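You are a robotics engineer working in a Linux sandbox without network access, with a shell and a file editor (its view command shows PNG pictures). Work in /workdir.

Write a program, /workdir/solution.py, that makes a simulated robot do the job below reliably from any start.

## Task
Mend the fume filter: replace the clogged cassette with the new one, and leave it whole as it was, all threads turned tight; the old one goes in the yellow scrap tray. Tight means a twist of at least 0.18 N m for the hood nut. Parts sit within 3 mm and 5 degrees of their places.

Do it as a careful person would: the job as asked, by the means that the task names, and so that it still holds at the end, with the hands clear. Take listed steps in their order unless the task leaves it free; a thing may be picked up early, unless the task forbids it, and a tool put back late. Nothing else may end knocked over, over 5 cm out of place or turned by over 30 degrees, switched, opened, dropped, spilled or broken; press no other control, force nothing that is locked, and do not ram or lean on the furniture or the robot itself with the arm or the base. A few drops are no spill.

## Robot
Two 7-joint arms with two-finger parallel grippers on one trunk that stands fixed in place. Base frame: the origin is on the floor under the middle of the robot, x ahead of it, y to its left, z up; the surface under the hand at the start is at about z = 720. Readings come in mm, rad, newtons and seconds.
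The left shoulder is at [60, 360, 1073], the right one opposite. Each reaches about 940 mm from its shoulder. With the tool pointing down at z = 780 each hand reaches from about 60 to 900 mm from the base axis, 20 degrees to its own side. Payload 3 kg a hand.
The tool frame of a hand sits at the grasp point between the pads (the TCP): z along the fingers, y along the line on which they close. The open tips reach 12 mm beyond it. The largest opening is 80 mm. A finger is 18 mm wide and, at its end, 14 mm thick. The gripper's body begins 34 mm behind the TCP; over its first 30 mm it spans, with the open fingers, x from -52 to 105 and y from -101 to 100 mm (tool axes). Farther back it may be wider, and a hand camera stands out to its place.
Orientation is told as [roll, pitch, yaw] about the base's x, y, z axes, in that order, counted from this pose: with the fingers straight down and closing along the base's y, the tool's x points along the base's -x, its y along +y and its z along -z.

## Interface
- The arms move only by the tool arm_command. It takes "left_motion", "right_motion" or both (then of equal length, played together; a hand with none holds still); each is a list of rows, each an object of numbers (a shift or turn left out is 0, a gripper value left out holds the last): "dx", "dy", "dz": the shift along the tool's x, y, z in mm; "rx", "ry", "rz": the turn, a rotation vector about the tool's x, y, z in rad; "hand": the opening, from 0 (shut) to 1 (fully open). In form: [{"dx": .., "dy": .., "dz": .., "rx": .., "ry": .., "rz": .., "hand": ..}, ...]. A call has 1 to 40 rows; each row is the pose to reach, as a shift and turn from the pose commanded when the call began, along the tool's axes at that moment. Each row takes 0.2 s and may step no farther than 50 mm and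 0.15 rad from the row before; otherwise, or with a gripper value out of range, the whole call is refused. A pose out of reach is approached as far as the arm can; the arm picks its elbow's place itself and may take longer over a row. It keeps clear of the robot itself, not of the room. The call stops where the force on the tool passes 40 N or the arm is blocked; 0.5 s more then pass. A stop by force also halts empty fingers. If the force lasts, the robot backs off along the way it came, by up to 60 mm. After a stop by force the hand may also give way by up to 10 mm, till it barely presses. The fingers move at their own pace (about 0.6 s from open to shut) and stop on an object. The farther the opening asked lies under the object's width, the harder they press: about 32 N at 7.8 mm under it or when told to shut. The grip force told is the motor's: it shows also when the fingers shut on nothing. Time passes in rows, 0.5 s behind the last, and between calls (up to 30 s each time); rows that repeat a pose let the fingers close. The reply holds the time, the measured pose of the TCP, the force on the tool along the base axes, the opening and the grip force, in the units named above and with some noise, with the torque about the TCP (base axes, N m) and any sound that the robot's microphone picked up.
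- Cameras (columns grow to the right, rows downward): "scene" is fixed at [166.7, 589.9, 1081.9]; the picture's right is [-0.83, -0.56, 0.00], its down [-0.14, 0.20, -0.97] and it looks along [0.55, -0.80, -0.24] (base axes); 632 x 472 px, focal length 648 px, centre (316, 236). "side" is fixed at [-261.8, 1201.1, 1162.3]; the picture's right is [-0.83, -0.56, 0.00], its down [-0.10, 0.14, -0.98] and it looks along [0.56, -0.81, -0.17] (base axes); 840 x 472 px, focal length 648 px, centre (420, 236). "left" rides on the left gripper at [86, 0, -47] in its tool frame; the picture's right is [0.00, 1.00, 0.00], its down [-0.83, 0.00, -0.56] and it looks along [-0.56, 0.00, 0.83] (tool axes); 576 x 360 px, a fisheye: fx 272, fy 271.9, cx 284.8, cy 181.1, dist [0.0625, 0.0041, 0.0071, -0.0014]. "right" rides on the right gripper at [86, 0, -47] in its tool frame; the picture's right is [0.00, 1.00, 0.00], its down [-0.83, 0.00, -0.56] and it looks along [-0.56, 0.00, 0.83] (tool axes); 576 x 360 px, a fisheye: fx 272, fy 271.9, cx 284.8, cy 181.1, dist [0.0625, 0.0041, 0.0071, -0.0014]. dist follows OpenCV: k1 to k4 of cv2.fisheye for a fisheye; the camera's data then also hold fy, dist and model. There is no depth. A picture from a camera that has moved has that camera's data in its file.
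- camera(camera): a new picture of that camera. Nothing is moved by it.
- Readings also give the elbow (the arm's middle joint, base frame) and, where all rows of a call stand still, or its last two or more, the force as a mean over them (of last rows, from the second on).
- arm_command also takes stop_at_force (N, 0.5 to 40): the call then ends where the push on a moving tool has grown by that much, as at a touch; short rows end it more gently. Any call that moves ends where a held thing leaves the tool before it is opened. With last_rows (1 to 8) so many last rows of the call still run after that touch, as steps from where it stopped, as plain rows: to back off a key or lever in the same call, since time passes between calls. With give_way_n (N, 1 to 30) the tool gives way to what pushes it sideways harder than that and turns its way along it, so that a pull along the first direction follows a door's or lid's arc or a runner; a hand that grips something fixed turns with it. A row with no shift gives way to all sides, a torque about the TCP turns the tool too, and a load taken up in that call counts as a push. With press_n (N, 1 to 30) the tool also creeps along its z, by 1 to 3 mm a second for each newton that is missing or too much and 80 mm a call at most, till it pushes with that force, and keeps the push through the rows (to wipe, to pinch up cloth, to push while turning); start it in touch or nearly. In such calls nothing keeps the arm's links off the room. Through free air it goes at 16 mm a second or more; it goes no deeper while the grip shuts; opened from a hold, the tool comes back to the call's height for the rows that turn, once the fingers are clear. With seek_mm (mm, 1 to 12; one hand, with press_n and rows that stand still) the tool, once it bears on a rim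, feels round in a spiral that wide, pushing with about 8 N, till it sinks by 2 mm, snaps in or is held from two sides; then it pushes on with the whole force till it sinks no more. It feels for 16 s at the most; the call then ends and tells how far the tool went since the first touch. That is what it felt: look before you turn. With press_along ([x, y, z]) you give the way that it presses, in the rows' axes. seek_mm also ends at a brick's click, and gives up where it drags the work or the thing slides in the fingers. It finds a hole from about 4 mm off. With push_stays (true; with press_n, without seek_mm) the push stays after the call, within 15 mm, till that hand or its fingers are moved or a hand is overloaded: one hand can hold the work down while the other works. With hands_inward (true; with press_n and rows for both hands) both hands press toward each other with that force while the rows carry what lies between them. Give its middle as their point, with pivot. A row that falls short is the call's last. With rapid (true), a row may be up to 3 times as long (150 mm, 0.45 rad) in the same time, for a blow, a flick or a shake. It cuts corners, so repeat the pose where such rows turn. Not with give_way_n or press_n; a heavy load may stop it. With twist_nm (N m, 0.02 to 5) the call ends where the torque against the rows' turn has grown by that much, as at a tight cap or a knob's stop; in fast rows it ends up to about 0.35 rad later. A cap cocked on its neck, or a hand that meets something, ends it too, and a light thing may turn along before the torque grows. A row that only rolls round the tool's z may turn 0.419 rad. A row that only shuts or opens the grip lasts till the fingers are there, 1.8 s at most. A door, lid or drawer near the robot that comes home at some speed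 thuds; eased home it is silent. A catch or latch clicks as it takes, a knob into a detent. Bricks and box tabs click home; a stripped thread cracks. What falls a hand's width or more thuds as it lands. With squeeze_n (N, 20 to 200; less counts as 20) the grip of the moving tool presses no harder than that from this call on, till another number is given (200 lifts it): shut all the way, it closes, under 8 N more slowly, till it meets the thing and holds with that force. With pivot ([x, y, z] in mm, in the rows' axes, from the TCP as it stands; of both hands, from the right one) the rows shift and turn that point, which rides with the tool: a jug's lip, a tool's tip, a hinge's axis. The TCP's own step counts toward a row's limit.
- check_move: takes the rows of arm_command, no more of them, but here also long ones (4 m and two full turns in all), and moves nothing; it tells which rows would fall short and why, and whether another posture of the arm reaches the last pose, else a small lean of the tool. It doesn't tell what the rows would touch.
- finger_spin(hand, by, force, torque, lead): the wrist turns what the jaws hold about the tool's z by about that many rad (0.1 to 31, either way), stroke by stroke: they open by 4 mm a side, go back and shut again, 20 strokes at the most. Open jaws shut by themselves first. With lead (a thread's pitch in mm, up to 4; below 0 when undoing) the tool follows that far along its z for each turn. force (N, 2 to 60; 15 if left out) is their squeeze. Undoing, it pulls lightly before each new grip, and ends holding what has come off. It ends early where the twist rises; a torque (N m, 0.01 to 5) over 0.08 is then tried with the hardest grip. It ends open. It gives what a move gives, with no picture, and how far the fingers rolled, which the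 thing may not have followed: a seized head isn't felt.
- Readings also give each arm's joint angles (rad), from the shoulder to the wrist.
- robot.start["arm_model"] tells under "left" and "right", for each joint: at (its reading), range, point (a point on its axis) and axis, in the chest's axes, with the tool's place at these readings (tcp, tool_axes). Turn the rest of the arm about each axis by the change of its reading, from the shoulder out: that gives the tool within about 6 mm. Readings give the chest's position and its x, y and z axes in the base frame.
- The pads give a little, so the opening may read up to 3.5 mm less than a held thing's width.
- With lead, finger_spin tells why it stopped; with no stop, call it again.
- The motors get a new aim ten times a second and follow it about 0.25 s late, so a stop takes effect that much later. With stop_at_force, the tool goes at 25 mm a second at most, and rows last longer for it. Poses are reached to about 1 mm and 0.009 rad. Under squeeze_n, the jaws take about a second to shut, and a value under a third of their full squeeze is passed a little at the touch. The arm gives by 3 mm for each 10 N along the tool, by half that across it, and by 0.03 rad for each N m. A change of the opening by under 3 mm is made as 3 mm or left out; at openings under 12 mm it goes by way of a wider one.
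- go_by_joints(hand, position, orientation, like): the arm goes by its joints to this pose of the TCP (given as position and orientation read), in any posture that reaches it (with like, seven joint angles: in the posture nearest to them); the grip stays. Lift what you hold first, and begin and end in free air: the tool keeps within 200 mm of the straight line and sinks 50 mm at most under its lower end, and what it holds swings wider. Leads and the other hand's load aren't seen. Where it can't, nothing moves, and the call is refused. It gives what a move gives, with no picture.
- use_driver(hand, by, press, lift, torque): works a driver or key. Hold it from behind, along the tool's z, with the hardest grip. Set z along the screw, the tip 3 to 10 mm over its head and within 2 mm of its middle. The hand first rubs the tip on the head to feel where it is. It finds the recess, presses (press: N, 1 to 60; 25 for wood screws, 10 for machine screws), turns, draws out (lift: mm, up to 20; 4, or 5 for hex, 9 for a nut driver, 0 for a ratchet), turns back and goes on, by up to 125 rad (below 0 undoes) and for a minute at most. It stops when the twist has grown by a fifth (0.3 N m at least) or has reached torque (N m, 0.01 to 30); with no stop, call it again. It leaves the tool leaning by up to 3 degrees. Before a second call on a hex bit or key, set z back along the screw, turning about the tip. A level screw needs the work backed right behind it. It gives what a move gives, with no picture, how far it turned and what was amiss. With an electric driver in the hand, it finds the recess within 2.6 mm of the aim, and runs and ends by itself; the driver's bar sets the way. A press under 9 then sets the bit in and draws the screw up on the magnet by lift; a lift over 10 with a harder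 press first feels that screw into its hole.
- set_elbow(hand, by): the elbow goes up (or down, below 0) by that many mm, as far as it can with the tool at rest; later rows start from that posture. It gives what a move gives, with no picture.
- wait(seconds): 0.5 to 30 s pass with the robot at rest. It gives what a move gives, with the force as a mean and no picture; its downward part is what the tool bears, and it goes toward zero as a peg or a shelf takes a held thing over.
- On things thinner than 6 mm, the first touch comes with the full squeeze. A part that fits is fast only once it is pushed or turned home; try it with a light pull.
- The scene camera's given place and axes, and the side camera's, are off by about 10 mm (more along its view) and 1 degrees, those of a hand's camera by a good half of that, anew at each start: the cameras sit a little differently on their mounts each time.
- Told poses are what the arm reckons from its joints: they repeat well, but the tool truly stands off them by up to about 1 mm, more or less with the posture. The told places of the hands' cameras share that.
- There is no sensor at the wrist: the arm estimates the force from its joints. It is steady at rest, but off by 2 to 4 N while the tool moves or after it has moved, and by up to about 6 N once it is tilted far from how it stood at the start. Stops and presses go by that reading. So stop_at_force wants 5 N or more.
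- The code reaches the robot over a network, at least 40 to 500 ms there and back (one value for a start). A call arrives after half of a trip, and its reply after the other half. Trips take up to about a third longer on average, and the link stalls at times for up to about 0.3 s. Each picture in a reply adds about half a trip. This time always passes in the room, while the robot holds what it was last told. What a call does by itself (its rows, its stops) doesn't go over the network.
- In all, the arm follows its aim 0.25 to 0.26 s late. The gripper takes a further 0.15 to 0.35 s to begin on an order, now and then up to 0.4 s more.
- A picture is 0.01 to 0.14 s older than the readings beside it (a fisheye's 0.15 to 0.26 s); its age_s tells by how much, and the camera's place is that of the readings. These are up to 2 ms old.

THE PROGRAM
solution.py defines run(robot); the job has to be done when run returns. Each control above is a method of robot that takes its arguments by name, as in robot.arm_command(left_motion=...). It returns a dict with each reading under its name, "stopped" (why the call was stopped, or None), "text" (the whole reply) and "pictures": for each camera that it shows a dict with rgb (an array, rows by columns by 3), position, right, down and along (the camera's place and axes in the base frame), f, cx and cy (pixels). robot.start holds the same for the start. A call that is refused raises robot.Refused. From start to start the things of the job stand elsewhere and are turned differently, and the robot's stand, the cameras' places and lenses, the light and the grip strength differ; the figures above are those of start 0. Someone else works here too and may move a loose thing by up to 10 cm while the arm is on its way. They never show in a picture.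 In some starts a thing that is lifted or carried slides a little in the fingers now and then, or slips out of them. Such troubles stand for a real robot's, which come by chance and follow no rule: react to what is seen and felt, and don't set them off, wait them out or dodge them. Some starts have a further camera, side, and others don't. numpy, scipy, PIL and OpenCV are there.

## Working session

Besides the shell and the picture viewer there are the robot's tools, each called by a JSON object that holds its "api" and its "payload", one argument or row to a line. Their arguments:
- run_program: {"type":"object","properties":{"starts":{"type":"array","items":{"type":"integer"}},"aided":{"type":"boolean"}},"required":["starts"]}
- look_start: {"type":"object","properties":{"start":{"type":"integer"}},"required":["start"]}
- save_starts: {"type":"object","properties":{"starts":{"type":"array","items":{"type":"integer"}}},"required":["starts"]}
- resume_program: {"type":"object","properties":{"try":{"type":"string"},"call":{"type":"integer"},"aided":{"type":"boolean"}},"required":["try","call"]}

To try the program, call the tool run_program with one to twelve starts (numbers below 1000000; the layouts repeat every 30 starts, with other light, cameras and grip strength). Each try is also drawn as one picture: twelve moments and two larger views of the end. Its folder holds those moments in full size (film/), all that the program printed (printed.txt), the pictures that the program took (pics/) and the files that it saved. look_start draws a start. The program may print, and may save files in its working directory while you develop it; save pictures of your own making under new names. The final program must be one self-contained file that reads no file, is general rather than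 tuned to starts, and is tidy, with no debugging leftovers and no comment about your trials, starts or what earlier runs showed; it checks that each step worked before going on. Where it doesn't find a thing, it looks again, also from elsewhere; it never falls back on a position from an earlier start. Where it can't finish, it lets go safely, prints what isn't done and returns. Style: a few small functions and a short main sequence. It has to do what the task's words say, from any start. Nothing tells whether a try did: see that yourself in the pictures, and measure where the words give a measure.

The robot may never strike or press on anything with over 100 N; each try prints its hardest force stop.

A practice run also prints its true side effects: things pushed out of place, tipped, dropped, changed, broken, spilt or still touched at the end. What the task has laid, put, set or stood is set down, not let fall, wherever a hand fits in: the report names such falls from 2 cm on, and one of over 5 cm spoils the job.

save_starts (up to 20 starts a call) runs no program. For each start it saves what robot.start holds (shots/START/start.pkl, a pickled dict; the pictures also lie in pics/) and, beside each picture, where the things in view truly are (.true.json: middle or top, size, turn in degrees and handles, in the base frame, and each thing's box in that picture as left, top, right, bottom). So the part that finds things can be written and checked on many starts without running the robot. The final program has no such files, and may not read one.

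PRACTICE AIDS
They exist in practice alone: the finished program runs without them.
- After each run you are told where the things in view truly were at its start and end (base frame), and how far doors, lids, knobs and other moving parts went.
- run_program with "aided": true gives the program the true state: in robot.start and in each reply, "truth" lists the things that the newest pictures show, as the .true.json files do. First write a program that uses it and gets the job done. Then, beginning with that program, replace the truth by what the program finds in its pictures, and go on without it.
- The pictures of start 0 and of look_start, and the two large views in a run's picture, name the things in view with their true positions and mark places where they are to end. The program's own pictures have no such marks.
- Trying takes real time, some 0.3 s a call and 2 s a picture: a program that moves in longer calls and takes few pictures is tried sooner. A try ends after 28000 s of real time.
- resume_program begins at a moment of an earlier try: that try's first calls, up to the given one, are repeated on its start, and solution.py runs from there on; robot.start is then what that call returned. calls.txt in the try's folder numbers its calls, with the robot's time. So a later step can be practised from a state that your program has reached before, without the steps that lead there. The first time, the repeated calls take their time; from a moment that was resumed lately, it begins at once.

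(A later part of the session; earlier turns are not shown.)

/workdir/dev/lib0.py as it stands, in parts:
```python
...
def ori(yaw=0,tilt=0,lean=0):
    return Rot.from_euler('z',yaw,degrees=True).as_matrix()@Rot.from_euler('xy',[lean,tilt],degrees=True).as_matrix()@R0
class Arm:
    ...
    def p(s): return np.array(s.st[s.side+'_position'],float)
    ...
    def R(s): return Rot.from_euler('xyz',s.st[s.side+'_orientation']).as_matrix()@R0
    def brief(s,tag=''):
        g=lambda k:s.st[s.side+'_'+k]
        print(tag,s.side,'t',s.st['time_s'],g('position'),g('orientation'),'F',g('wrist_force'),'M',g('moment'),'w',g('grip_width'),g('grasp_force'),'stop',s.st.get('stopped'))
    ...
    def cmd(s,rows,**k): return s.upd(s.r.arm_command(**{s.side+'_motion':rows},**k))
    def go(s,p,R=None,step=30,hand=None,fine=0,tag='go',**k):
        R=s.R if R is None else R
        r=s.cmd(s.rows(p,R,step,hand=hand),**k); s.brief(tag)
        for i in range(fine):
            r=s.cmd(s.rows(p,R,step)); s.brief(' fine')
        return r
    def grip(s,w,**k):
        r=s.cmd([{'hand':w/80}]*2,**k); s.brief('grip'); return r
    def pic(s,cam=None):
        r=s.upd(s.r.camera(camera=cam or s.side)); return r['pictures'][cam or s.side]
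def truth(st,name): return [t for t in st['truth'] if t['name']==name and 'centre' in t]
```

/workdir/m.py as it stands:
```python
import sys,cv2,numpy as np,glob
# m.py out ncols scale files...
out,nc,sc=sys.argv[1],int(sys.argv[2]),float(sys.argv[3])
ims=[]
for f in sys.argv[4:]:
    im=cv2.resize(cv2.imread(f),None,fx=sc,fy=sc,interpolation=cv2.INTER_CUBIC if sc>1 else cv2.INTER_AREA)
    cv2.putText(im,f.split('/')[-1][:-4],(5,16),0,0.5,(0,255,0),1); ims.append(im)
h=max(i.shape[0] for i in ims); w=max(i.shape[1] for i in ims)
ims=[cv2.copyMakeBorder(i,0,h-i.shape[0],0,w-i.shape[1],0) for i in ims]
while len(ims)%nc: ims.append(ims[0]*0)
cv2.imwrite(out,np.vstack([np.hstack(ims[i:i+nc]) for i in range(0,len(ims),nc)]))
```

{"api": "resume_program", "payload": {
  "try": "runs/003_start1",
  "call": 21,
  "aided": true
}}

```text
start 1: the program ran to its end; ended at 457 s after 40 calls; force stops 0; side effects: none; picture: runs/004_start1/film.png
truly, at the start (base frame, mm): carbon cassette middle [675.0, 20.0, 780.0], turned -90.0 degrees; new cassette middle [573.0, 292.0, 730.0], turned 136.0 degrees; fleece cassette middle [675.0, 20.0, 820.0], turned -90.0 degrees; inlet hood middle [675.0, 20.0, 847.0], turned -90.0 degrees; hood nut middle [675.0, 86.0, 845.0], turned -90.0 degrees; hood nut middle [675.0, -46.0, 845.0], turned -90.0 degrees; clogged cassette middle [675.0, 20.0, 800.0], turned -90.0 degrees; yellow scrap tray top [680.0, -214.0, 724.0], turned -99.0 degrees; whale rib middle [575.0, 444.0, 770.0], turned -90.0 degrees; whale rib middle [574.0, 408.0, 750.0], turned -90.0 degrees; leaflet middle [861.0, 300.0, 853.0], turned 90.0 degrees; whale rib middle [575.0, 480.0, 757.0], turned -90.0 degrees; yellow scrap tray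 middle [680.0, -214.0, 732.0], turned -99.0 degrees; vacuum former sheet frame middle [605.0, -680.0, 1023.0], slid to 190.0 (shut 0.0, open 190.0)
truly, at the end (base frame, mm): carbon cassette middle [675.0, 20.0, 780.0], turned -90.0 degrees; new cassette middle [573.0, 292.0, 730.0], turned 136.0 degrees; fleece cassette middle [675.0, 20.0, 820.0], turned -90.0 degrees; inlet hood middle [675.0, 20.0, 847.0], turned -90.0 degrees; hood nut middle [575.0, 150.0, 727.0], turned -90.0 degrees; hood nut middle [525.0, 149.0, 727.0], turned -90.0 degrees; clogged cassette middle [675.0, 20.0, 800.0], turned -90.0 degrees; yellow scrap tray top [680.0, -214.0, 724.0], turned -99.0 degrees; leaflet middle [859.0, -145.0, 853.0], turned -90.0 degrees; yellow scrap tray middle [680.0, -214.0, 732.0], turned -99.0 degrees; leaflet middle [861.0, 300.0, 853.0], turned 90.0 degrees; digit tube middle [999.0, -20.0, 759.0], turned 105.0 degrees; dot lamp middle [999.0, 30.0, 748.0], turned 90.0 degrees; digit tube middle [999.0, -70.0, 759.0], turned 100.0 degrees; tube holder middle [1025.0, -45.0, 727.0], turned 90.0 degrees; dot lamp middle [1051.0, 30.0, 748.0], turned 90.0 degrees
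truly, parts that move: vacuum former sheet frame slides from 0 (shut) to 190 (open) mm: 190 at the start, 190 to 190 on the way, 190 at the end
7] w 80.1 0.0 stop None
go left t 454.8 [674.9, 20.2, 899.7] [-0.002, 0.002, -1.578] F [-2.3, -0.6, -1.0] M [-0.02, -0.14, -0.18] w 80.1 0.0 stop None
 fine left t 455.8 [674.6, 20.6, 899.4] [0.005, -0.005, -1.566] F [-1.2, -0.6, -0.8] M [0.04, -0.08, -0.08] w 80.1 0.0 stop None
[{'name': 'carbon cassette', 'centre': [675.0, 20.0, 780.0], 'size': [151.0, 56.0, 20.0], 'yaw': -90.0, 'tilt': 0, 'foot_top_z': [770.0, 790.0]}, {'name': 'new cassette', 'centre': [573.0, 292.0, 730.0], 'size': [151.0, 56.0, 20.0], 'yaw': 136.0, 'tilt': 0, 'foot_top_z': [720.0, 740.0]}, {'name': 'fleece cassette', 'centre': [675.0, 20.0, 820.0], 'size': [151.0, 56.0, 20.0], 'yaw': -90.0, 'tilt': 0, 'foot_top_z': [810.0, 830.0]}, {'name': 'inlet hood', 'centre': [675.0, 20.0, 847.0], 'size': [151.0, 56.0, 34.0], 'yaw': -90.0, 'tilt': 0, 'foot_top_z': [830.0, 864.0]}, {'name': 'hood nut', 'centre': [575.0, 150.0, 727.0], 'size': [26.0, 26.0, 15.0], 'yaw': -90.0, 'tilt': 0, 'foot_top_z': [720.0, 735.0]}, {'name': 'hood nut', 'centre': [525.0, 149.0, 727.0], 'size': [26.0, 26.0, 15.0], 'yaw': -90.0, 'tilt': 0, 'foot_top_z': [720.0, 735.0]}, {'name': 'clogged cassette', 'centre': [675.0, 20.0, 800.0], 'size': [151.0, 56.0, 20.0], 'yaw': -90.0, 'tilt': 0, 'foot_top_z': [790.0, 810.0]}, {'name': 'yellow scrap tray', 'top': [680.0, -214.0, 724.0], 'size': [180.0, 90.0], 'yaw': -99.0}, {'name': 'leaflet', 'centre': [859.0, -145.0, 853.0], 'size': [420.0, 193.0, 265.0], 'yaw': -90.0, 'tilt': 0, 'foot_top_z': [720.0, 985.0]}, {'name': 'yellow scrap tray', 'centre': [680.0, -214.0, 732.0], 'size': [190.0, 100.0, 25.0], 'yaw': -99.0, 'tilt': 0, 'foot_top_z': [720.0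, 745.0]}, {'name': 'leaflet', 'centre': [861.0, 300.0, 853.0], 'size': [420.0, 193.0, 265.0], 'yaw': 90.0, 'tilt': 0, 'foot_top_z': [720.0, 985.0]}, {'name': 'digit tube', 'centre': [999.0, -20.0, 759.0], 'size': [19.0, 19.0, 64.0], 'yaw': 105.0, 'tilt': 0, 'foot_top_z': [727.0, 791.0]}, {'name': 'dot lamp', 'centre': [999.0, 30.0, 748.0], 'size': [12.0, 12.0, 43.0], 'yaw': 90.0, 'tilt': 0, 'foot_top_z': [727.0, 770.0]}, {'name': 'digit tube', 'centre': [999.0, -70.0, 759.0], 'size': [19.0, 19.0, 64.0], 'yaw': 100.0, 'tilt': 0, 'foot_top_z': [727.0, 791.0]}, {'name': 'tube holder', 'centre': [1025.0, -45.0, 727.0], 'size': [190.0, 88.0, 14.0], 'yaw': 90.0, 'tilt': 0, 'foot_top_z': [720.0, 734.0]}, {'name': 'dot lamp', 'centre': [1051.0, 30.0, 748.0], 'size': [12.0, 12.0, 43.0], 'yaw': 90.0, 'tilt': 0, 'foot_top_z': [727.0, 770.0]}]
```

```bash
cd /workdir; cut -c1-260 runs/004_start1/printed.txt | grep -v carbon; ls runs/004_start1/pics/*.png;  python3 m.py v/a.png 3 1 $(ls runs/004_start1/pics/*_left.png | tail -12)
```

```text
{'stopped': None, 'time_s': 175.5, 'fingers rolled': -15.708, 'strokes': 6}
spin left t 175.5 [675.0, 85.9, 859.3] [-0.009, 0.007, 1.762] F [-0.7, 0.1, -0.9] M [0.1, -0.09, 0.06] w 39.0 0.0 stop None
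0]]
fingers rolled: -15.708
strokes: 6
[([675.0, 86.0, 850.0], -169.0, 0), ([675.0, -46.0, 845.0], -90.0, 0)]
{'stopped': 'it has come off its thread and is still held', 'time_s': 222.0, 'fingers rolled': -9.425, 'strokes': 4}
spin left t 222.0 [675.3, 86.1, 866.4] [-0.007, 0.004, 1.764] F [-1.8, 0.2, -1.2] M [-0.16, -0.16, -0.13] w 25.2 24.6 stop it has come off its thread and is still held
0]]
fingers rolled: -9.425
strokes: 4
stopped: it has come off its thread and is still held
[([675.0, 86.0, 857.0], 11.0, 1), ([675.0, -46.0, 845.0], -90.0, 0)]
go left t 223.8 [675.1, 86.5, 891.1] [-0.005, 0.004, 1.764] F [-1.6, -0.6, -0.2] M [0.01, -0.18, -0.11] w 25.0 30.5 stop None
go left t 228.3 [675.1, 86.1, 891.5] [0.0, -0.004, 0.005] F [-1.1, 0.4, 0.1] M [0.01, -0.16, -0.14] w 25.0 29.9 stop None
go left t 231.2 [574.1, 120.7, 890.0] [0.004, -0.002, -0.004] F [0.0, -0.5, -1.6] M [0.04, 0.05, 0.14] w 25.0 31.0 stop None
go left t 233.8 [575.0, 149.7, 749.6] [-0.003, 0.004, -0.003] F [-1.9, -0.2, 0.1] M [-0.02, -0.23, 0.05] w 25.0 31.1 stop None
go left t 236.0 [575.0, 149.7, 736.9] [-0.002, 0.005, 0.005] F [-1.3, -0.7, 0.0] M [0.05, -0.14, 0.02] w 25.0 30.7 stop stopped in row 7 (left hand): the force on the tool changed by as much as was asked; the commanded pose now lies on the row's line, as far a
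grip left t 237.8 [575.1, 149.7, 736.9] [-0.002, 0.005, 0.005] F [-1.3, -0.7, -0.1] M [0.02, -0.13, 0.02] w 48.1 0.0 stop None
go left t 239.0 [574.4, 149.5, 786.7] [-0.002, -0.007, -0.003] F [-1.3, -1.5, -0.9] M [0.11, -0.16, -0.19] w 48.1 0.0 stop None
go left t 241.4 [575.7, 119.5, 889.5] [0.005, -0.002, -0.005] F [-1.7, 0.0, -1.0] M [-0.09, -0.05, -0.04] w 48.1 0.1 stop None
go left t 243.7 [676.0, -45.8, 890.2] [-0.004, 0.007, 0.005] F [-3.1, -0.3, -0.7] M [-0.2, -0.28, -0.16] w 48.1 0.0 stop None
go left t 245.6 [675.7, -45.5, 853.8] [0.0, -0.002, 0.005] F [-1.8, -0.2, 1.5] M [-0.07, -0.19, -0.05] w 48.1 0.0 stop None
 fine left t 246.7 [674.5, -45.8, 852.0] [0.001, -0.002, -0.003] F [-1.7, -0.4, 1.5] M [0.01, -0.19, -0.06] w 48.1 0.1 stop None
{'stopped': None, 'time_s': 310.0, 'fingers rolled': -13.963, 'strokes': 5}
spin left t 310.0 [675.2, -45.9, 854.5] [-0.003, 0.014, 1.398] F [-0.6, -0.8, -0.3] M [0.08, -0.04, -0.14] w 39.3 0.1 stop None
0]]
fingers rolled: -13.963
strokes: 5
[([575.0, 150.0, 727.0], -90.0, 0), ([675.0, -46.0, 848.0], -9.0, 0)]
{'stopped': None, 'time_s': 386.4, 'fingers rolled': -15.708, 'strokes': 6}
spin left t 386.4 [675.1, -45.9, 856.9] [-0.017, 0.014, 1.401] F [-1.7, 0.1, 0.1] M [0.04, -0.2, -0.18] w 39.3 0.1 stop None
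0]]
fingers rolled: -15.708
strokes: 6
[([575.0, 150.0, 727.0], -90.0, 0), ([675.0, -46.0, 850.0], 171.0, 0)]
{'stopped': 'it has come off its thread and is still held', 'time_s': 432.9, 'fingers rolled': -9.425, 'strokes': 4}
spin left t 432.9 [675.5, -45.4, 863.2] [-0.012, 0.005, 1.41] F [-1.5, -0.7, -1.1] M [0.01, -0.06, -0.2] w 25.2 23.9 stop it has come off its thread and is still held
0]]
fingers rolled: -9.425
strokes: 4
stopped: it has come off its thread and is still held
[([575.0, 150.0, 727.0], -90.0, 0), ([675.0, -46.0, 857.0], -9.0, 2)]
go left t 434.8 [675.3, -45.3, 897.6] [-0.012, 0.005, 1.408] F [-0.7, -1.2, -0.9] M [0.06, 0.02, -0.11] w 25.2 30.6 stop None
go left t 438.1 [675.2, -46.1, 898.4] [-0.002, 0.0, 0.005] F [-2.3, -1.5, 0.5] M [0.01, -0.17, -0.1] w 25.2 30.2 stop None
go left t 440.4 [575.1, 121.5, 889.4] [0.002, 0.002, -0.002] F [-0.3, -0.4, -0.1] M [0.04, -0.14, -0.17] w 25.2 31.2 stop None
go left t 443.1 [525.3, 149.9, 749.8] [0.002, 0.002, -0.002] F [-1.0, -1.1, 0.3] M [0.11, 0.08, -0.08] w 25.2 30.7 stop None
go left t 445.5 [525.7, 148.9, 733.6] [-0.005, -0.003, -0.002] F [-1.5, -0.6, 0.8] M [0.15, 0.05, -0.09] w 25.2 31.1 stop stopped in row 7 (left hand): the force on the tool changed by as much as was asked; the commanded pose now lies on the row's line, as far
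grip left t 447.2 [525.7, 149.0, 733.6] [-0.005, -0.003, -0.002] F [-1.4, -0.6, 0.8] M [0.15, 0.07, -0.09] w 48.1 0.0 stop None
go left t 448.5 [524.9, 149.8, 783.1] [0.001, 0.0, 0.007] F [0.3, -0.6, -1.1] M [-0.13, 0.0, -0.13] w 48.1 0.0 stop None
go left t 451.0 [575.5, 118.4, 901.4] [0.002, 0.002, -0.002] F [-0.5, 0.5, -0.2] M [-0.19, -0.08, -0.07] w 80.1 0.0 stop None
go left t 454.8 [674.9, 20.2, 899.7] [-0.002, 0.002, -1.578] F [-2.3, -0.6, -1.0] M [-0.02, -0.14, -0.18] w 80.1 0.0 stop None
 fine left t 455.8 [674.6, 20.6, 899.4] [0.005, -0.005, -1.566] F [-1.2, -0.6, -0.8] M [0.04, -0.08, -0.08] w 80.1 0.0 stop None
runs/004_start1/pics/027_scene.png
runs/004_start1/pics/030_left.png
runs/004_start1/pics/033_left.png
runs/004_start1/pics/035_left.png
runs/004_start1/pics/037_left.png
runs/004_start1/pics/038_scene.png
runs/004_start1/pics/040_left.png
runs/004_start1/pics/045_left.png
runs/004_start1/pics/049_left.png
runs/004_start1/pics/054_left.png
runs/004_start1/pics/057_left.png
runs/004_start1/pics/060_left.png
runs/004_start1/pics/064_left.png
runs/004_start1/pics/069_left.png
runs/004_start1/pics/074_left.png
```

View /workdir/v/a.png

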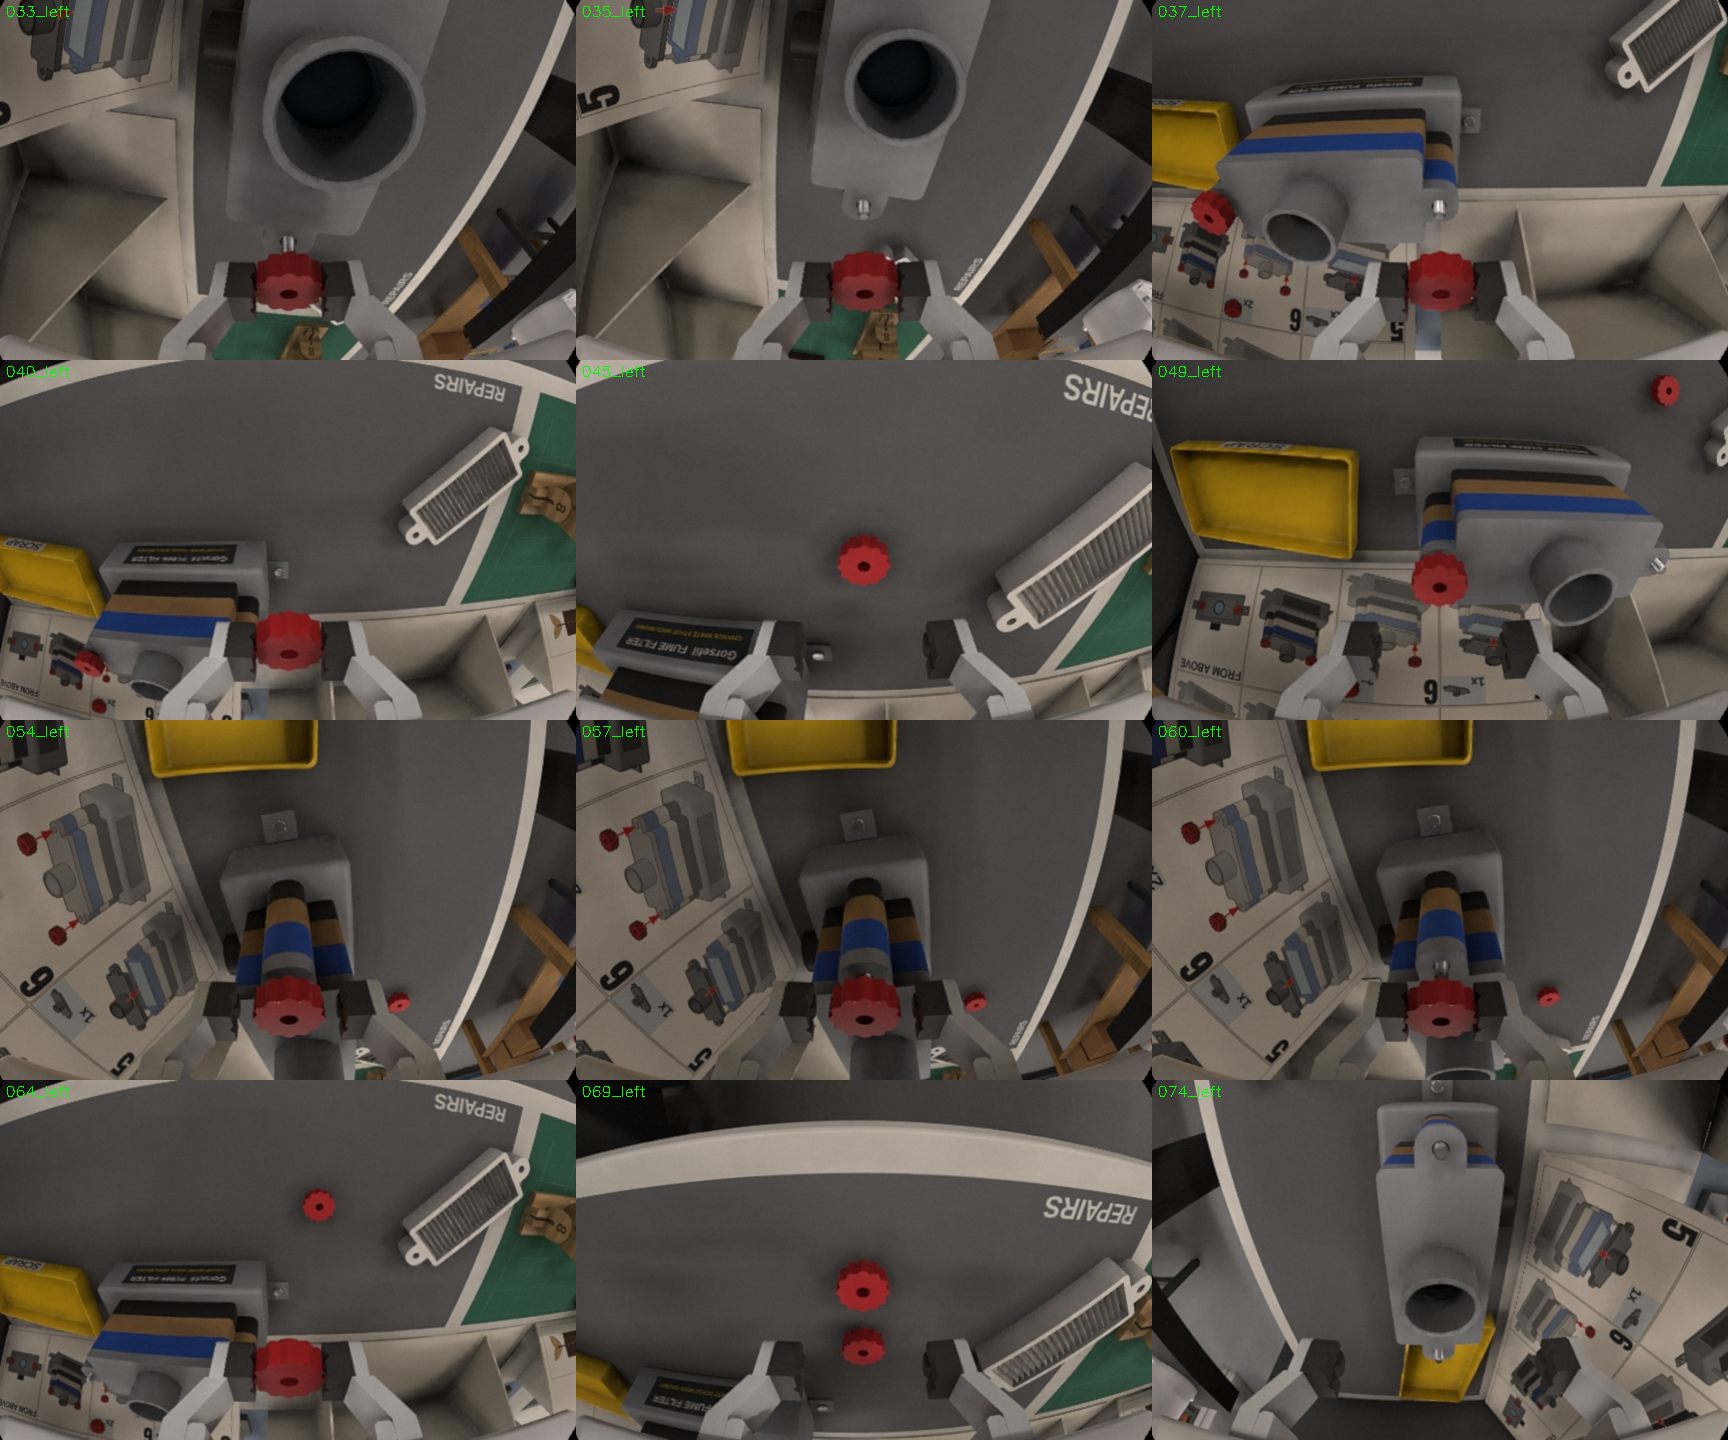

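```bash
cd /workdir; tail -3 runs/004_start1/calls.txt; cat > dev/e3.py <<'E'
def tr(A,name):
    t=truth(A.st,name); print('   TRUTH',name,[(q['centre'],q['yaw'],q['tilt']) for q in t])
def put(A,p,R,w=80):
    A.go([p[0],p[1],p[2]+10],R)
    A.go([p[0],p[1],p[2]-5],R,stop_at_force=6,step=3); A.pic(); A.grip(w); A.go(A.p+[0,0,60],R); A.pic()
def run(robot):
    st=dict(robot.start); L=Arm(robot,'left',st); Rr=Arm(robot,'right',st)
    x,y=675,20; R=ori(-90)
    L.go([x,y,853],R,fine=1); L.pic(); L.grip(0); L.pic()
    L.go(L.p+[0,0,30],step=8); L.pic(); tr(L,'inlet hood')
    L.go([x-160,y,885],R); put(L,[x-160,y,743],R); tr(L,'inlet hood')
    L.go([x-160,y,890],R); L.pic(); L.go([x,y,890],R); L.pic()
    L.go([x,y+2,823.5],R,fine=1); L.pic(); L.grip(0); L.pic()
    L.go(L.p+[0,0,50],step=8); L.pic(); tr(L,'fleece cassette')
    L.go([x-160,y-165,880],R); put(L,[x-160,y-165,733.5],R); tr(L,'fleece cassette')
    L.go([x-160,y-165,890],R); L.pic(); L.go([x,y,890],R); L.pic()
    L.go([x,y+2,803.5],R,fine=1); L.pic(); L.grip(0); L.pic(); L.pic('scene')
    L.go(L.p+[0,0,70],step=8); L.pic(); tr(L,'clogged cassette')
E
cat dev/lib0.py dev/e3.py > solution.py
```

```text
59 454.8 s arm_command
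60 455.8 s arm_command
61 456.2 s camera
```

{"api": "resume_program", "payload": {
  "try": "runs/004_start1",
  "call": 61,
  "aided": true
}}

```text
start 1: the program ran to its end; ended at 515 s after 44 calls; force stops 0; side effects: ff worn is still touched; picture: runs/005_start1/film.png
truly, at the start (base frame, mm): carbon cassette middle [675.0, 20.0, 780.0], turned -90.0 degrees; new cassette middle [573.0, 292.0, 730.0], turned 136.0 degrees; fleece cassette middle [675.0, 20.0, 820.0], turned -90.0 degrees; inlet hood middle [675.0, 20.0, 847.0], turned -90.0 degrees; hood nut middle [675.0, 86.0, 845.0], turned -90.0 degrees; hood nut middle [675.0, -46.0, 845.0], turned -90.0 degrees; clogged cassette middle [675.0, 20.0, 800.0], turned -90.0 degrees; yellow scrap tray top [680.0, -214.0, 724.0], turned -99.0 degrees; whale rib middle [575.0, 444.0, 770.0], turned -90.0 degrees; whale rib middle [574.0, 408.0, 750.0], turned -90.0 degrees; leaflet middle [861.0, 300.0, 853.0], turned 90.0 degrees; whale rib middle [575.0, 480.0, 757.0], turned -90.0 degrees; yellow scrap tray middle [680.0, -214.0, 732.0], turned -99.0 degrees; vacuum former sheet frame middle [605.0, -680.0, 1023.0], slid to 190.0 (shut 0.0, open 190.0)
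truly, at the end (base frame, mm): carbon cassette middle [675.0, 20.0, 780.0], turned -90.0 degrees; new cassette middle [573.0, 292.0, 730.0], turned 136.0 degrees; fleece cassette middle [515.0, -147.0, 730.0], turned -90.0 degrees; inlet hood middle [515.0, 21.0, 737.0], turned -90.0 degrees; hood nut middle [575.0, 150.0, 727.0], turned -90.0 degrees; hood nut middle [525.0, 149.0, 727.0], turned -90.0 degrees; clogged cassette middle [674.0, 20.0, 870.0], turned -90.0 degrees; yellow scrap tray top [680.0, -214.0, 724.0], turned -99.0 degrees; leaflet middle [859.0, -145.0, 853.0], turned -90.0 degrees; yellow scrap tray middle [680.0, -214.0, 732.0], turned -99.0 degrees; digit tube middle [999.0, -20.0, 759.0], turned 105.0 degrees; leaflet middle [861.0, 300.0, 853.0], turned 90.0 degrees; dot lamp middle [999.0, 30.0, 748.0], turned 90.0 degrees; digit tube middle [999.0, -70.0, 759.0], turned 100.0 degrees; tube holder middle [1025.0, -45.0, 727.0], turned 90.0 degrees; dot lamp middle [1051.0, 30.0, 748.0], turned 90.0 degrees
truly, parts that move: vacuum former sheet frame slides from 0 (shut) to 190 (open) mm: 190 at the start, 190 to 190 on the way, 190 at the end
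 -90.0, 0)]
go left t 476.7 [514.6, 19.9, 889.9] [-0.002, -0.002, -1.574] F [-0.4, -0.7, -0.4] M [0.08, -0.06, -0.15] w 80.1 0.1 stop None
go left t 479.4 [675.6, 19.7, 890.5] [-0.003, 0.0, -1.574] F [-1.6, 0.0, 0.4] M [-0.08, -0.06, -0.2] w 80.1 0.1 stop None
go left t 481.4 [675.1, 22.0, 823.1] [0.0, -0.002, -1.574] F [-0.7, 0.0, 1.1] M [-0.06, -0.05, -0.01] w 80.1 0.0 stop None
 fine left t 482.5 [674.8, 22.1, 822.9] [0.005, 0.005, -1.565] F [-0.3, 0.3, 1.0] M [-0.09, 0.02, -0.07] w 80.1 0.0 stop None
grip left t 485.5 [674.9, 22.2, 822.9] [0.005, 0.005, -1.565] F [-0.3, 0.4, 1.0] M [-0.15, 0.0, -0.07] w 56.2 30.7 stop None
go left t 488.5 [674.7, 22.1, 873.5] [0.005, 0.005, -1.565] F [-1.4, 1.3, -1.5] M [-0.15, -0.06, -0.18] w 56.2 31.1 stop None
   TRUTH fleece cassette [([674.0, 20.0, 870.0], -90.0, 0)]
go left t 491.5 [522.6, -136.9, 879.5] [-0.003, -0.003, -1.571] F [0.3, 0.5, -0.2] M [-0.03, 0.13, -0.17] w 56.2 31.3 stop None
go left t 493.4 [515.3, -145.1, 743.9] [0.002, 0.005, -1.571] F [-2.8, 0.6, -0.6] M [-0.04, -0.21, -0.06] w 55.9 31.1 stop None
go left t 495.7 [515.3, -145.2, 733.2] [0.004, -0.004, -1.569] F [-1.6, -0.6, 0.2] M [0.2, -0.18, -0.1] w 55.9 31.0 stop stopped in row 6 (left hand): the force on the tool changed by as much as was asked; the commanded pose now lies on the row's line, as far along as the tool got
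grip left t 498.0 [515.4, -145.2, 733.2] [0.004, -0.004, -1.569] F [-1.5, -0.5, 0.5] M [0.18, -0.16, -0.1] w 80.1 0.0 stop None
go left t 499.3 [514.8, -144.7, 793.9] [-0.002, 0.002, -1.569] F [0.4, -0.1, -0.1] M [-0.08, -0.07, -0.18] w 80.1 0.0 stop None
   TRUTH fleece cassette [([515.0, -147.0, 730.0], -90.0, 0)]
go left t 501.6 [515.0, -145.8, 865.9] [-0.002, 0.002, -1.569] F [-0.8, -1.7, -0.5] M [0.07, -0.07, -0.26] w 80.1 0.1 stop None
go left t 504.6 [675.9, 19.4, 889.8] [-0.005, 0.0, -1.573] F [-0.4, -0.3, -0.5] M [-0.14, 0.04, -0.09] w 80.1 0.1 stop None
go left t 506.7 [675.5, 22.0, 803.8] [0.004, -0.005, -1.573] F [-1.5, 0.1, -0.3] M [-0.14, -0.05, -0.25] w 80.1 0.0 stop None
 fine left t 507.8 [675.0, 22.2, 801.8] [-0.004, 0.003, -1.572] F [-2.1, 0.3, -0.3] M [-0.09, -0.12, -0.19] w 80.1 0.0 stop None
grip left t 510.6 [675.2, 22.3, 802.5] [-0.004, 0.002, -1.572] F [-1.8, 0.1, -0.5] M [-0.06, -0.09, -0.26] w 55.9 31.2 stop None
go left t 514.5 [674.3, 22.3, 872.0] [-0.004, 0.003, -1.572] F [-2.3, -0.1, -1.5] M [0.08, -0.2, -0.23] w 55.9 30.9 stop None
   TRUTH clogged cassette [([674.0, 20.0, 870.0], -90.0, 0)]
```

```bash
cd /workdir; d=$(ls -d runs/* | tail -1); cut -c1-200 $d/printed.txt;  python3 m.py v/a.png 3 1 $(ls $d/pics/*_left.png | head -18)
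```

```text
go left t 457.7 [674.8, 20.5, 852.6] [0.0, 0.0, -1.565] F [-0.9, 0.3, 1.1] M [0.02, -0.01, -0.2] w 80.1 0.0 stop None
 fine left t 458.7 [675.6, 19.6, 852.9] [0.0, 0.0, -1.574] F [-1.0, 0.4, 0.4] M [-0.03, -0.01, -0.25] w 80.1 0.0 stop None
grip left t 461.7 [675.5, 19.7, 853.2] [0.0, 0.0, -1.574] F [-0.7, 0.8, 0.1] M [-0.07, 0.02, -0.23] w 35.1 30.9 stop None
go left t 464.0 [675.3, 19.4, 883.6] [0.0, 0.0, -1.574] F [-0.8, -1.1, -1.5] M [0.07, -0.11, -0.33] w 35.1 31.0 stop None
   TRUTH inlet hood [([675.0, 20.0, 877.0], -90.0, 0)]
go left t 466.7 [515.0, 20.4, 884.4] [-0.001, 0.0, -1.574] F [-0.3, -0.8, -1.6] M [0.11, 0.0, -0.11] w 35.1 31.2 stop None
go left t 468.6 [515.6, 20.1, 753.9] [0.0, -0.002, -1.576] F [-2.3, 0.5, -0.5] M [-0.06, -0.22, -0.14] w 35.1 30.5 stop None
go left t 470.8 [515.0, 20.0, 742.9] [0.0, 0.0, -1.565] F [-2.6, -0.3, 0.3] M [-0.1, -0.26, -0.13] w 35.1 31.0 stop stopped in row 6 (left hand): the force on the tool changed by as much as was asked;
grip left t 473.4 [514.9, 19.9, 743.1] [0.005, 0.005, -1.566] F [-2.4, 0.4, -0.2] M [-0.15, -0.3, -0.19] w 80.1 0.1 stop None
go left t 474.7 [515.3, 20.8, 803.1] [-0.002, 0.0, -1.566] F [0.1, 0.3, -1.4] M [-0.1, 0.09, -0.22] w 80.1 0.0 stop None
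   TRUTH inlet hood [([515.0, 21.0, 737.0], -90.0, 0)]
go left t 476.7 [514.6, 19.9, 889.9] [-0.002, -0.002, -1.574] F [-0.4, -0.7, -0.4] M [0.08, -0.06, -0.15] w 80.1 0.1 stop None
go left t 479.4 [675.6, 19.7, 890.5] [-0.003, 0.0, -1.574] F [-1.6, 0.0, 0.4] M [-0.08, -0.06, -0.2] w 80.1 0.1 stop None
go left t 481.4 [675.1, 22.0, 823.1] [0.0, -0.002, -1.574] F [-0.7, 0.0, 1.1] M [-0.06, -0.05, -0.01] w 80.1 0.0 stop None
 fine left t 482.5 [674.8, 22.1, 822.9] [0.005, 0.005, -1.565] F [-0.3, 0.3, 1.0] M [-0.09, 0.02, -0.07] w 80.1 0.0 stop None
grip left t 485.5 [674.9, 22.2, 822.9] [0.005, 0.005, -1.565] F [-0.3, 0.4, 1.0] M [-0.15, 0.0, -0.07] w 56.2 30.7 stop None
go left t 488.5 [674.7, 22.1, 873.5] [0.005, 0.005, -1.565] F [-1.4, 1.3, -1.5] M [-0.15, -0.06, -0.18] w 56.2 31.1 stop None
   TRUTH fleece cassette [([674.0, 20.0, 870.0], -90.0, 0)]
go left t 491.5 [522.6, -136.9, 879.5] [-0.003, -0.003, -1.571] F [0.3, 0.5, -0.2] M [-0.03, 0.13, -0.17] w 56.2 31.3 stop None
go left t 493.4 [515.3, -145.1, 743.9] [0.002, 0.005, -1.571] F [-2.8, 0.6, -0.6] M [-0.04, -0.21, -0.06] w 55.9 31.1 stop None
go left t 495.7 [515.3, -145.2, 733.2] [0.004, -0.004, -1.569] F [-1.6, -0.6, 0.2] M [0.2, -0.18, -0.1] w 55.9 31.0 stop stopped in row 6 (left hand): the force on the tool changed by as much as was a
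grip left t 498.0 [515.4, -145.2, 733.2] [0.004, -0.004, -1.569] F [-1.5, -0.5, 0.5] M [0.18, -0.16, -0.1] w 80.1 0.0 stop None
go left t 499.3 [514.8, -144.7, 793.9] [-0.002, 0.002, -1.569] F [0.4, -0.1, -0.1] M [-0.08, -0.07, -0.18] w 80.1 0.0 stop None
   TRUTH fleece cassette [([515.0, -147.0, 730.0], -90.0, 0)]
go left t 501.6 [515.0, -145.8, 865.9] [-0.002, 0.002, -1.569] F [-0.8, -1.7, -0.5] M [0.07, -0.07, -0.26] w 80.1 0.1 stop None
go left t 504.6 [675.9, 19.4, 889.8] [-0.005, 0.0, -1.573] F [-0.4, -0.3, -0.5] M [-0.14, 0.04, -0.09] w 80.1 0.1 stop None
go left t 506.7 [675.5, 22.0, 803.8] [0.004, -0.005, -1.573] F [-1.5, 0.1, -0.3] M [-0.14, -0.05, -0.25] w 80.1 0.0 stop None
 fine left t 507.8 [675.0, 22.2, 801.8] [-0.004, 0.003, -1.572] F [-2.1, 0.3, -0.3] M [-0.09, -0.12, -0.19] w 80.1 0.0 stop None
grip left t 510.6 [675.2, 22.3, 802.5] [-0.004, 0.002, -1.572] F [-1.8, 0.1, -0.5] M [-0.06, -0.09, -0.26] w 55.9 31.2 stop None
go left t 514.5 [674.3, 22.3, 872.0] [-0.004, 0.003, -1.572] F [-2.3, -0.1, -1.5] M [0.08, -0.2, -0.23] w 55.9 30.9 stop None
   TRUTH clogged cassette [([674.0, 20.0, 870.0], -90.0, 0)]
```

View /workdir/v/a.png

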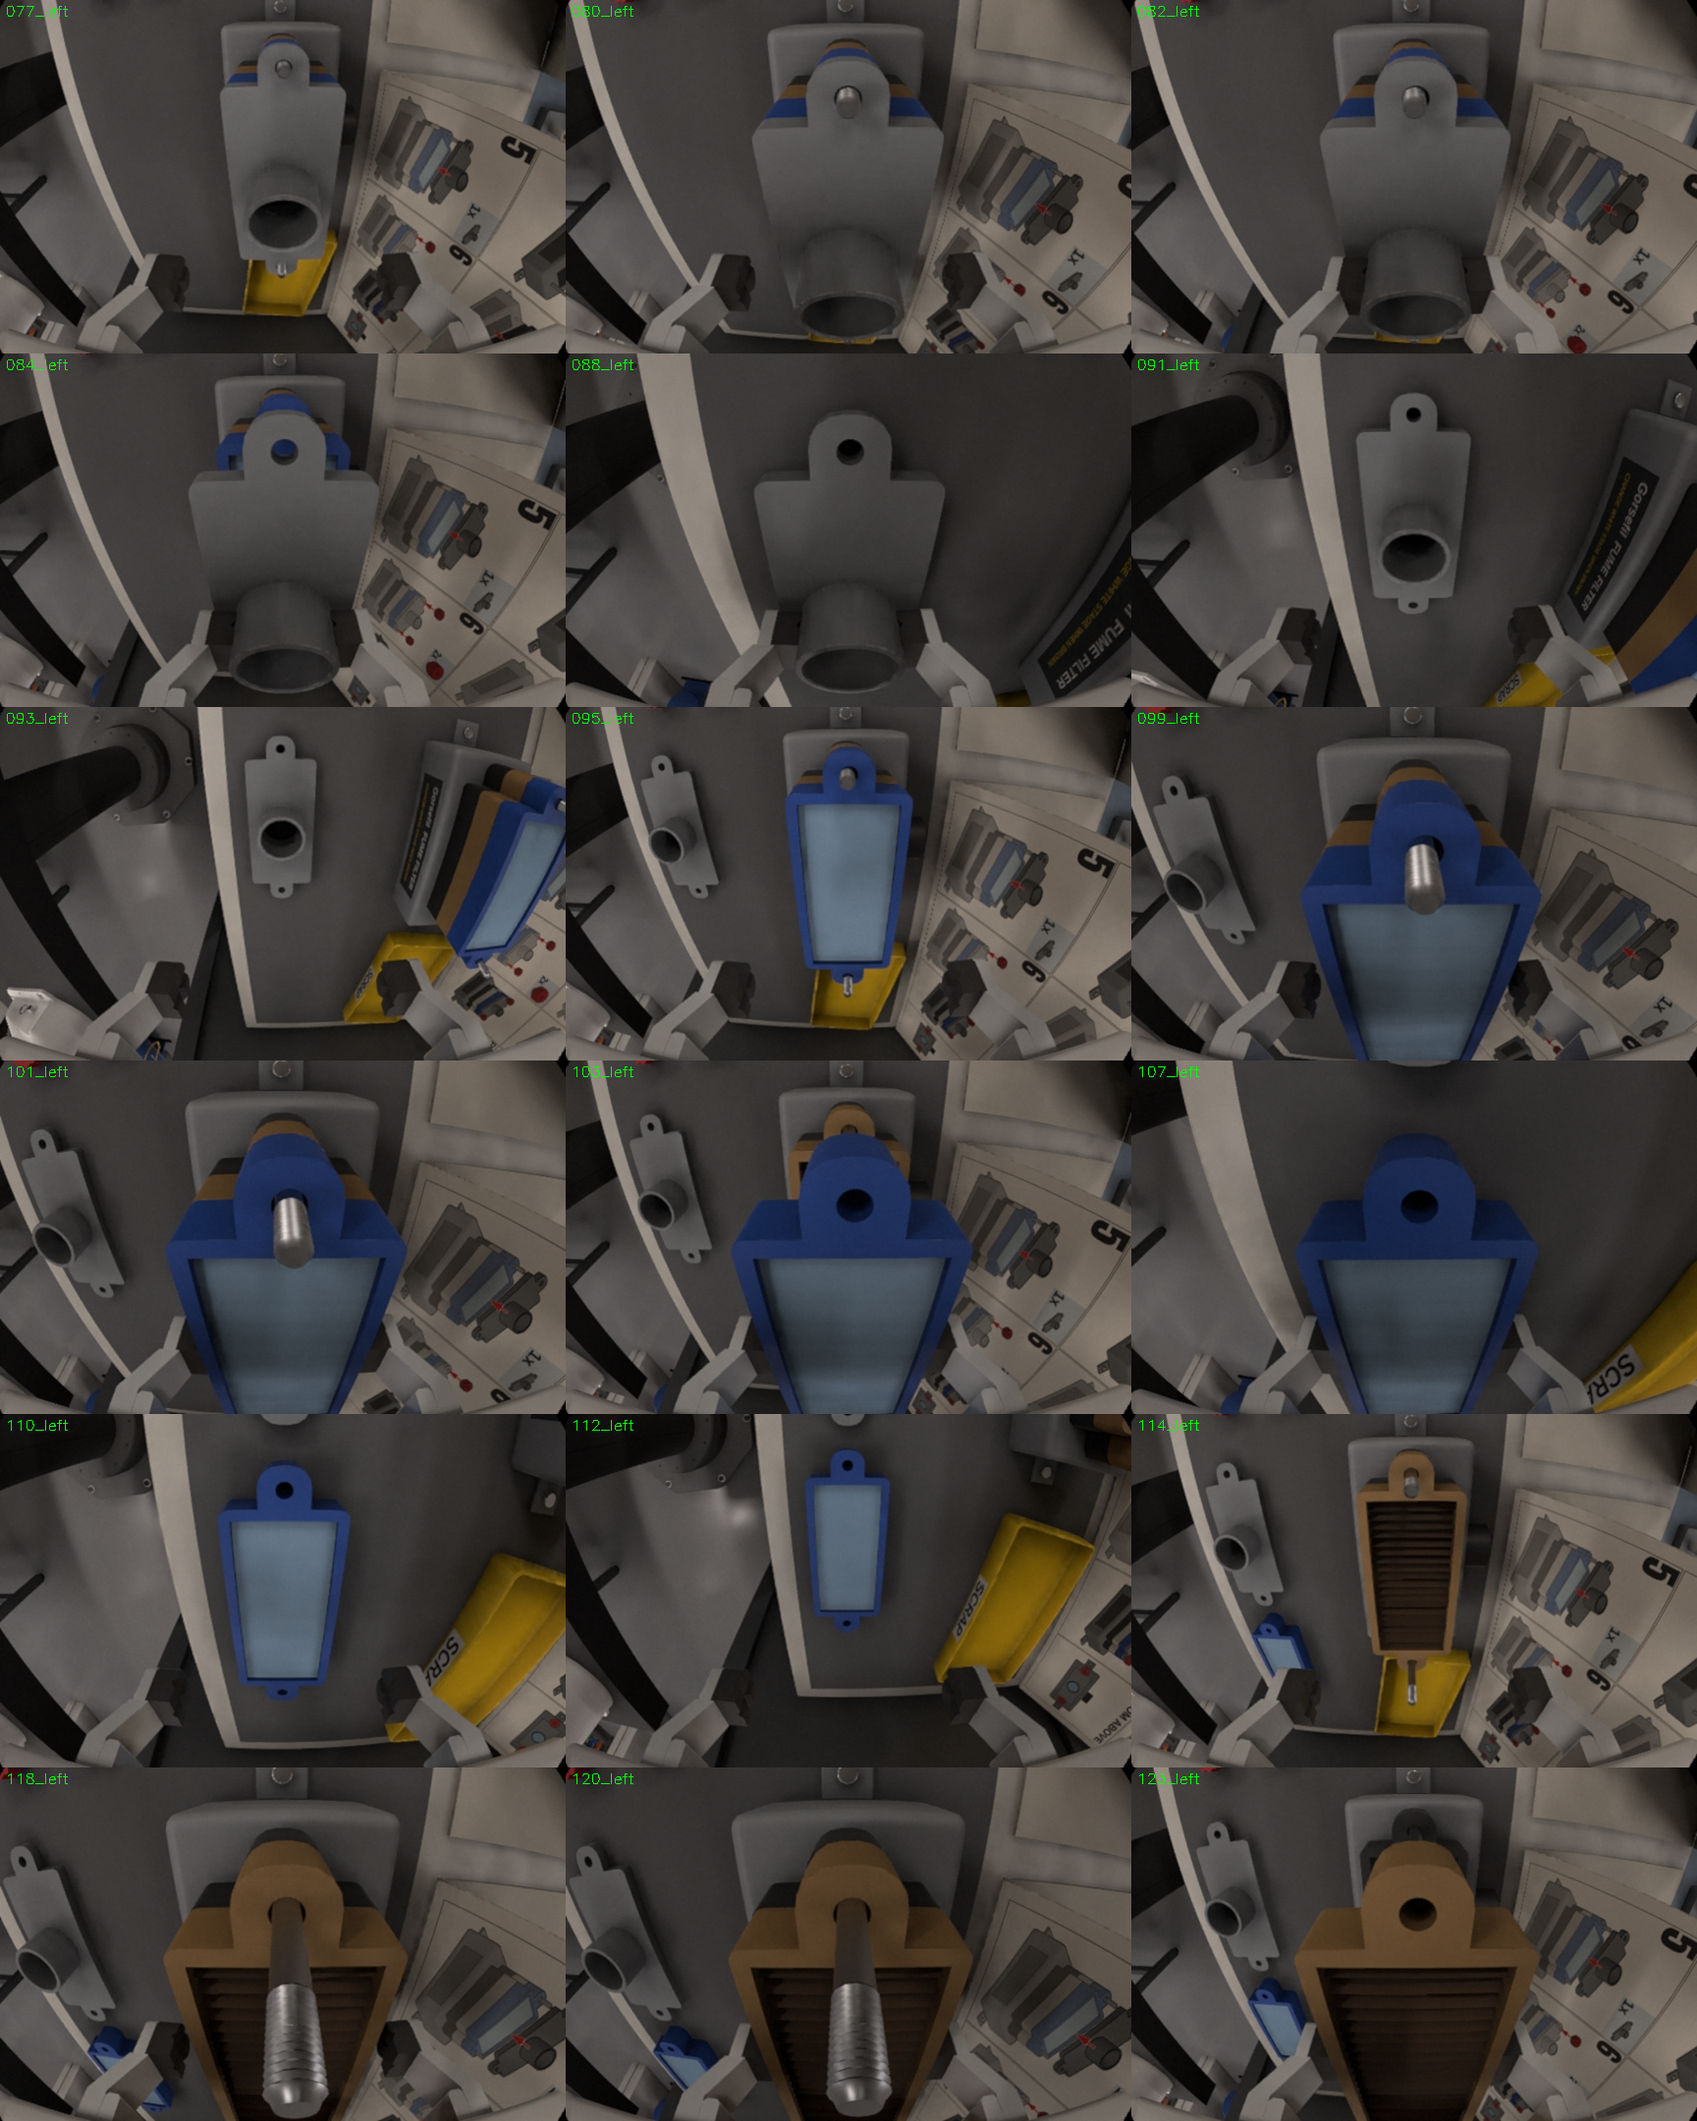

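```bash
cd /workdir; tail -1 runs/005_start1/calls.txt; cat > dev/e4.py <<'E'
def tr(A,name):
    t=truth(A.st,name); print('   TRUTH',name,[(q['centre'],q['yaw'],q['tilt']) for q in t])
def extra(r): print({k:v for k,v in r.items() if not k.startswith(('left_','right_','chest')) and k not in('text','truth','pictures')})
def settle(A,p,R,tol=0.35):
    for i in range(6):
        d=np.array(p)-A.p; w=Rot.from_matrix(R@A.R.T).as_rotvec()
        if np.linalg.norm(d[:2])+66*abs(w[2])<tol+0.15: break
        A.go(A.p+d*0.6,Rot.from_rotvec(w*0.6).as_matrix()@A.R,tag=' settle')
def run(robot):
    st=dict(robot.start); L=Arm(robot,'left',st); Rr=Arm(robot,'right',st)
    x,y=675,20; R=ori(-90)
    for k,s in (('dy',0.3),('dy',-0.3),('dx',0.3),('dx',-0.3),('rz',0.003),('rz',-0.003)):
        for i in range(6):
            L.cmd([{k:s}]); L.brief(k+str(s))
    for dx,dy,dw in ((0,0,0),(1,0,0),(2,0,0),(0,-1,0),(0,-2,0),(0,0,1.2)):
        print('=== offset',dx,dy,dw)
        Rw=ori(-90+dw); p=np.array([x+dx,y+2.2+dy,864.])
        L.go(p,Rw); settle(L,p,Rw)
        L.cmd([{'dz':2.*i} for i in range(1,11)],stop_at_force=6); L.brief('down')
        L.cmd([{'dz':-(864-L.p[2])*i/3} for i in (1,2,3)]); L.brief('up')
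    print('=== seek')
    p=np.array([x+2.,y+2.2-2,864.]); L.go(p,R); settle(L,p,R)
    L.cmd([{'dz':2.*i} for i in range(1,11)],stop_at_force=6); L.brief('down')
    r=L.cmd([{}]*2,press_n=6,seek_mm=5); L.brief('seek'); extra(r); L.pic(); tr(L,'clogged cassette')
E
cat dev/lib0.py dev/e4.py > solution.py
```

```text
105 514.9 s camera
```

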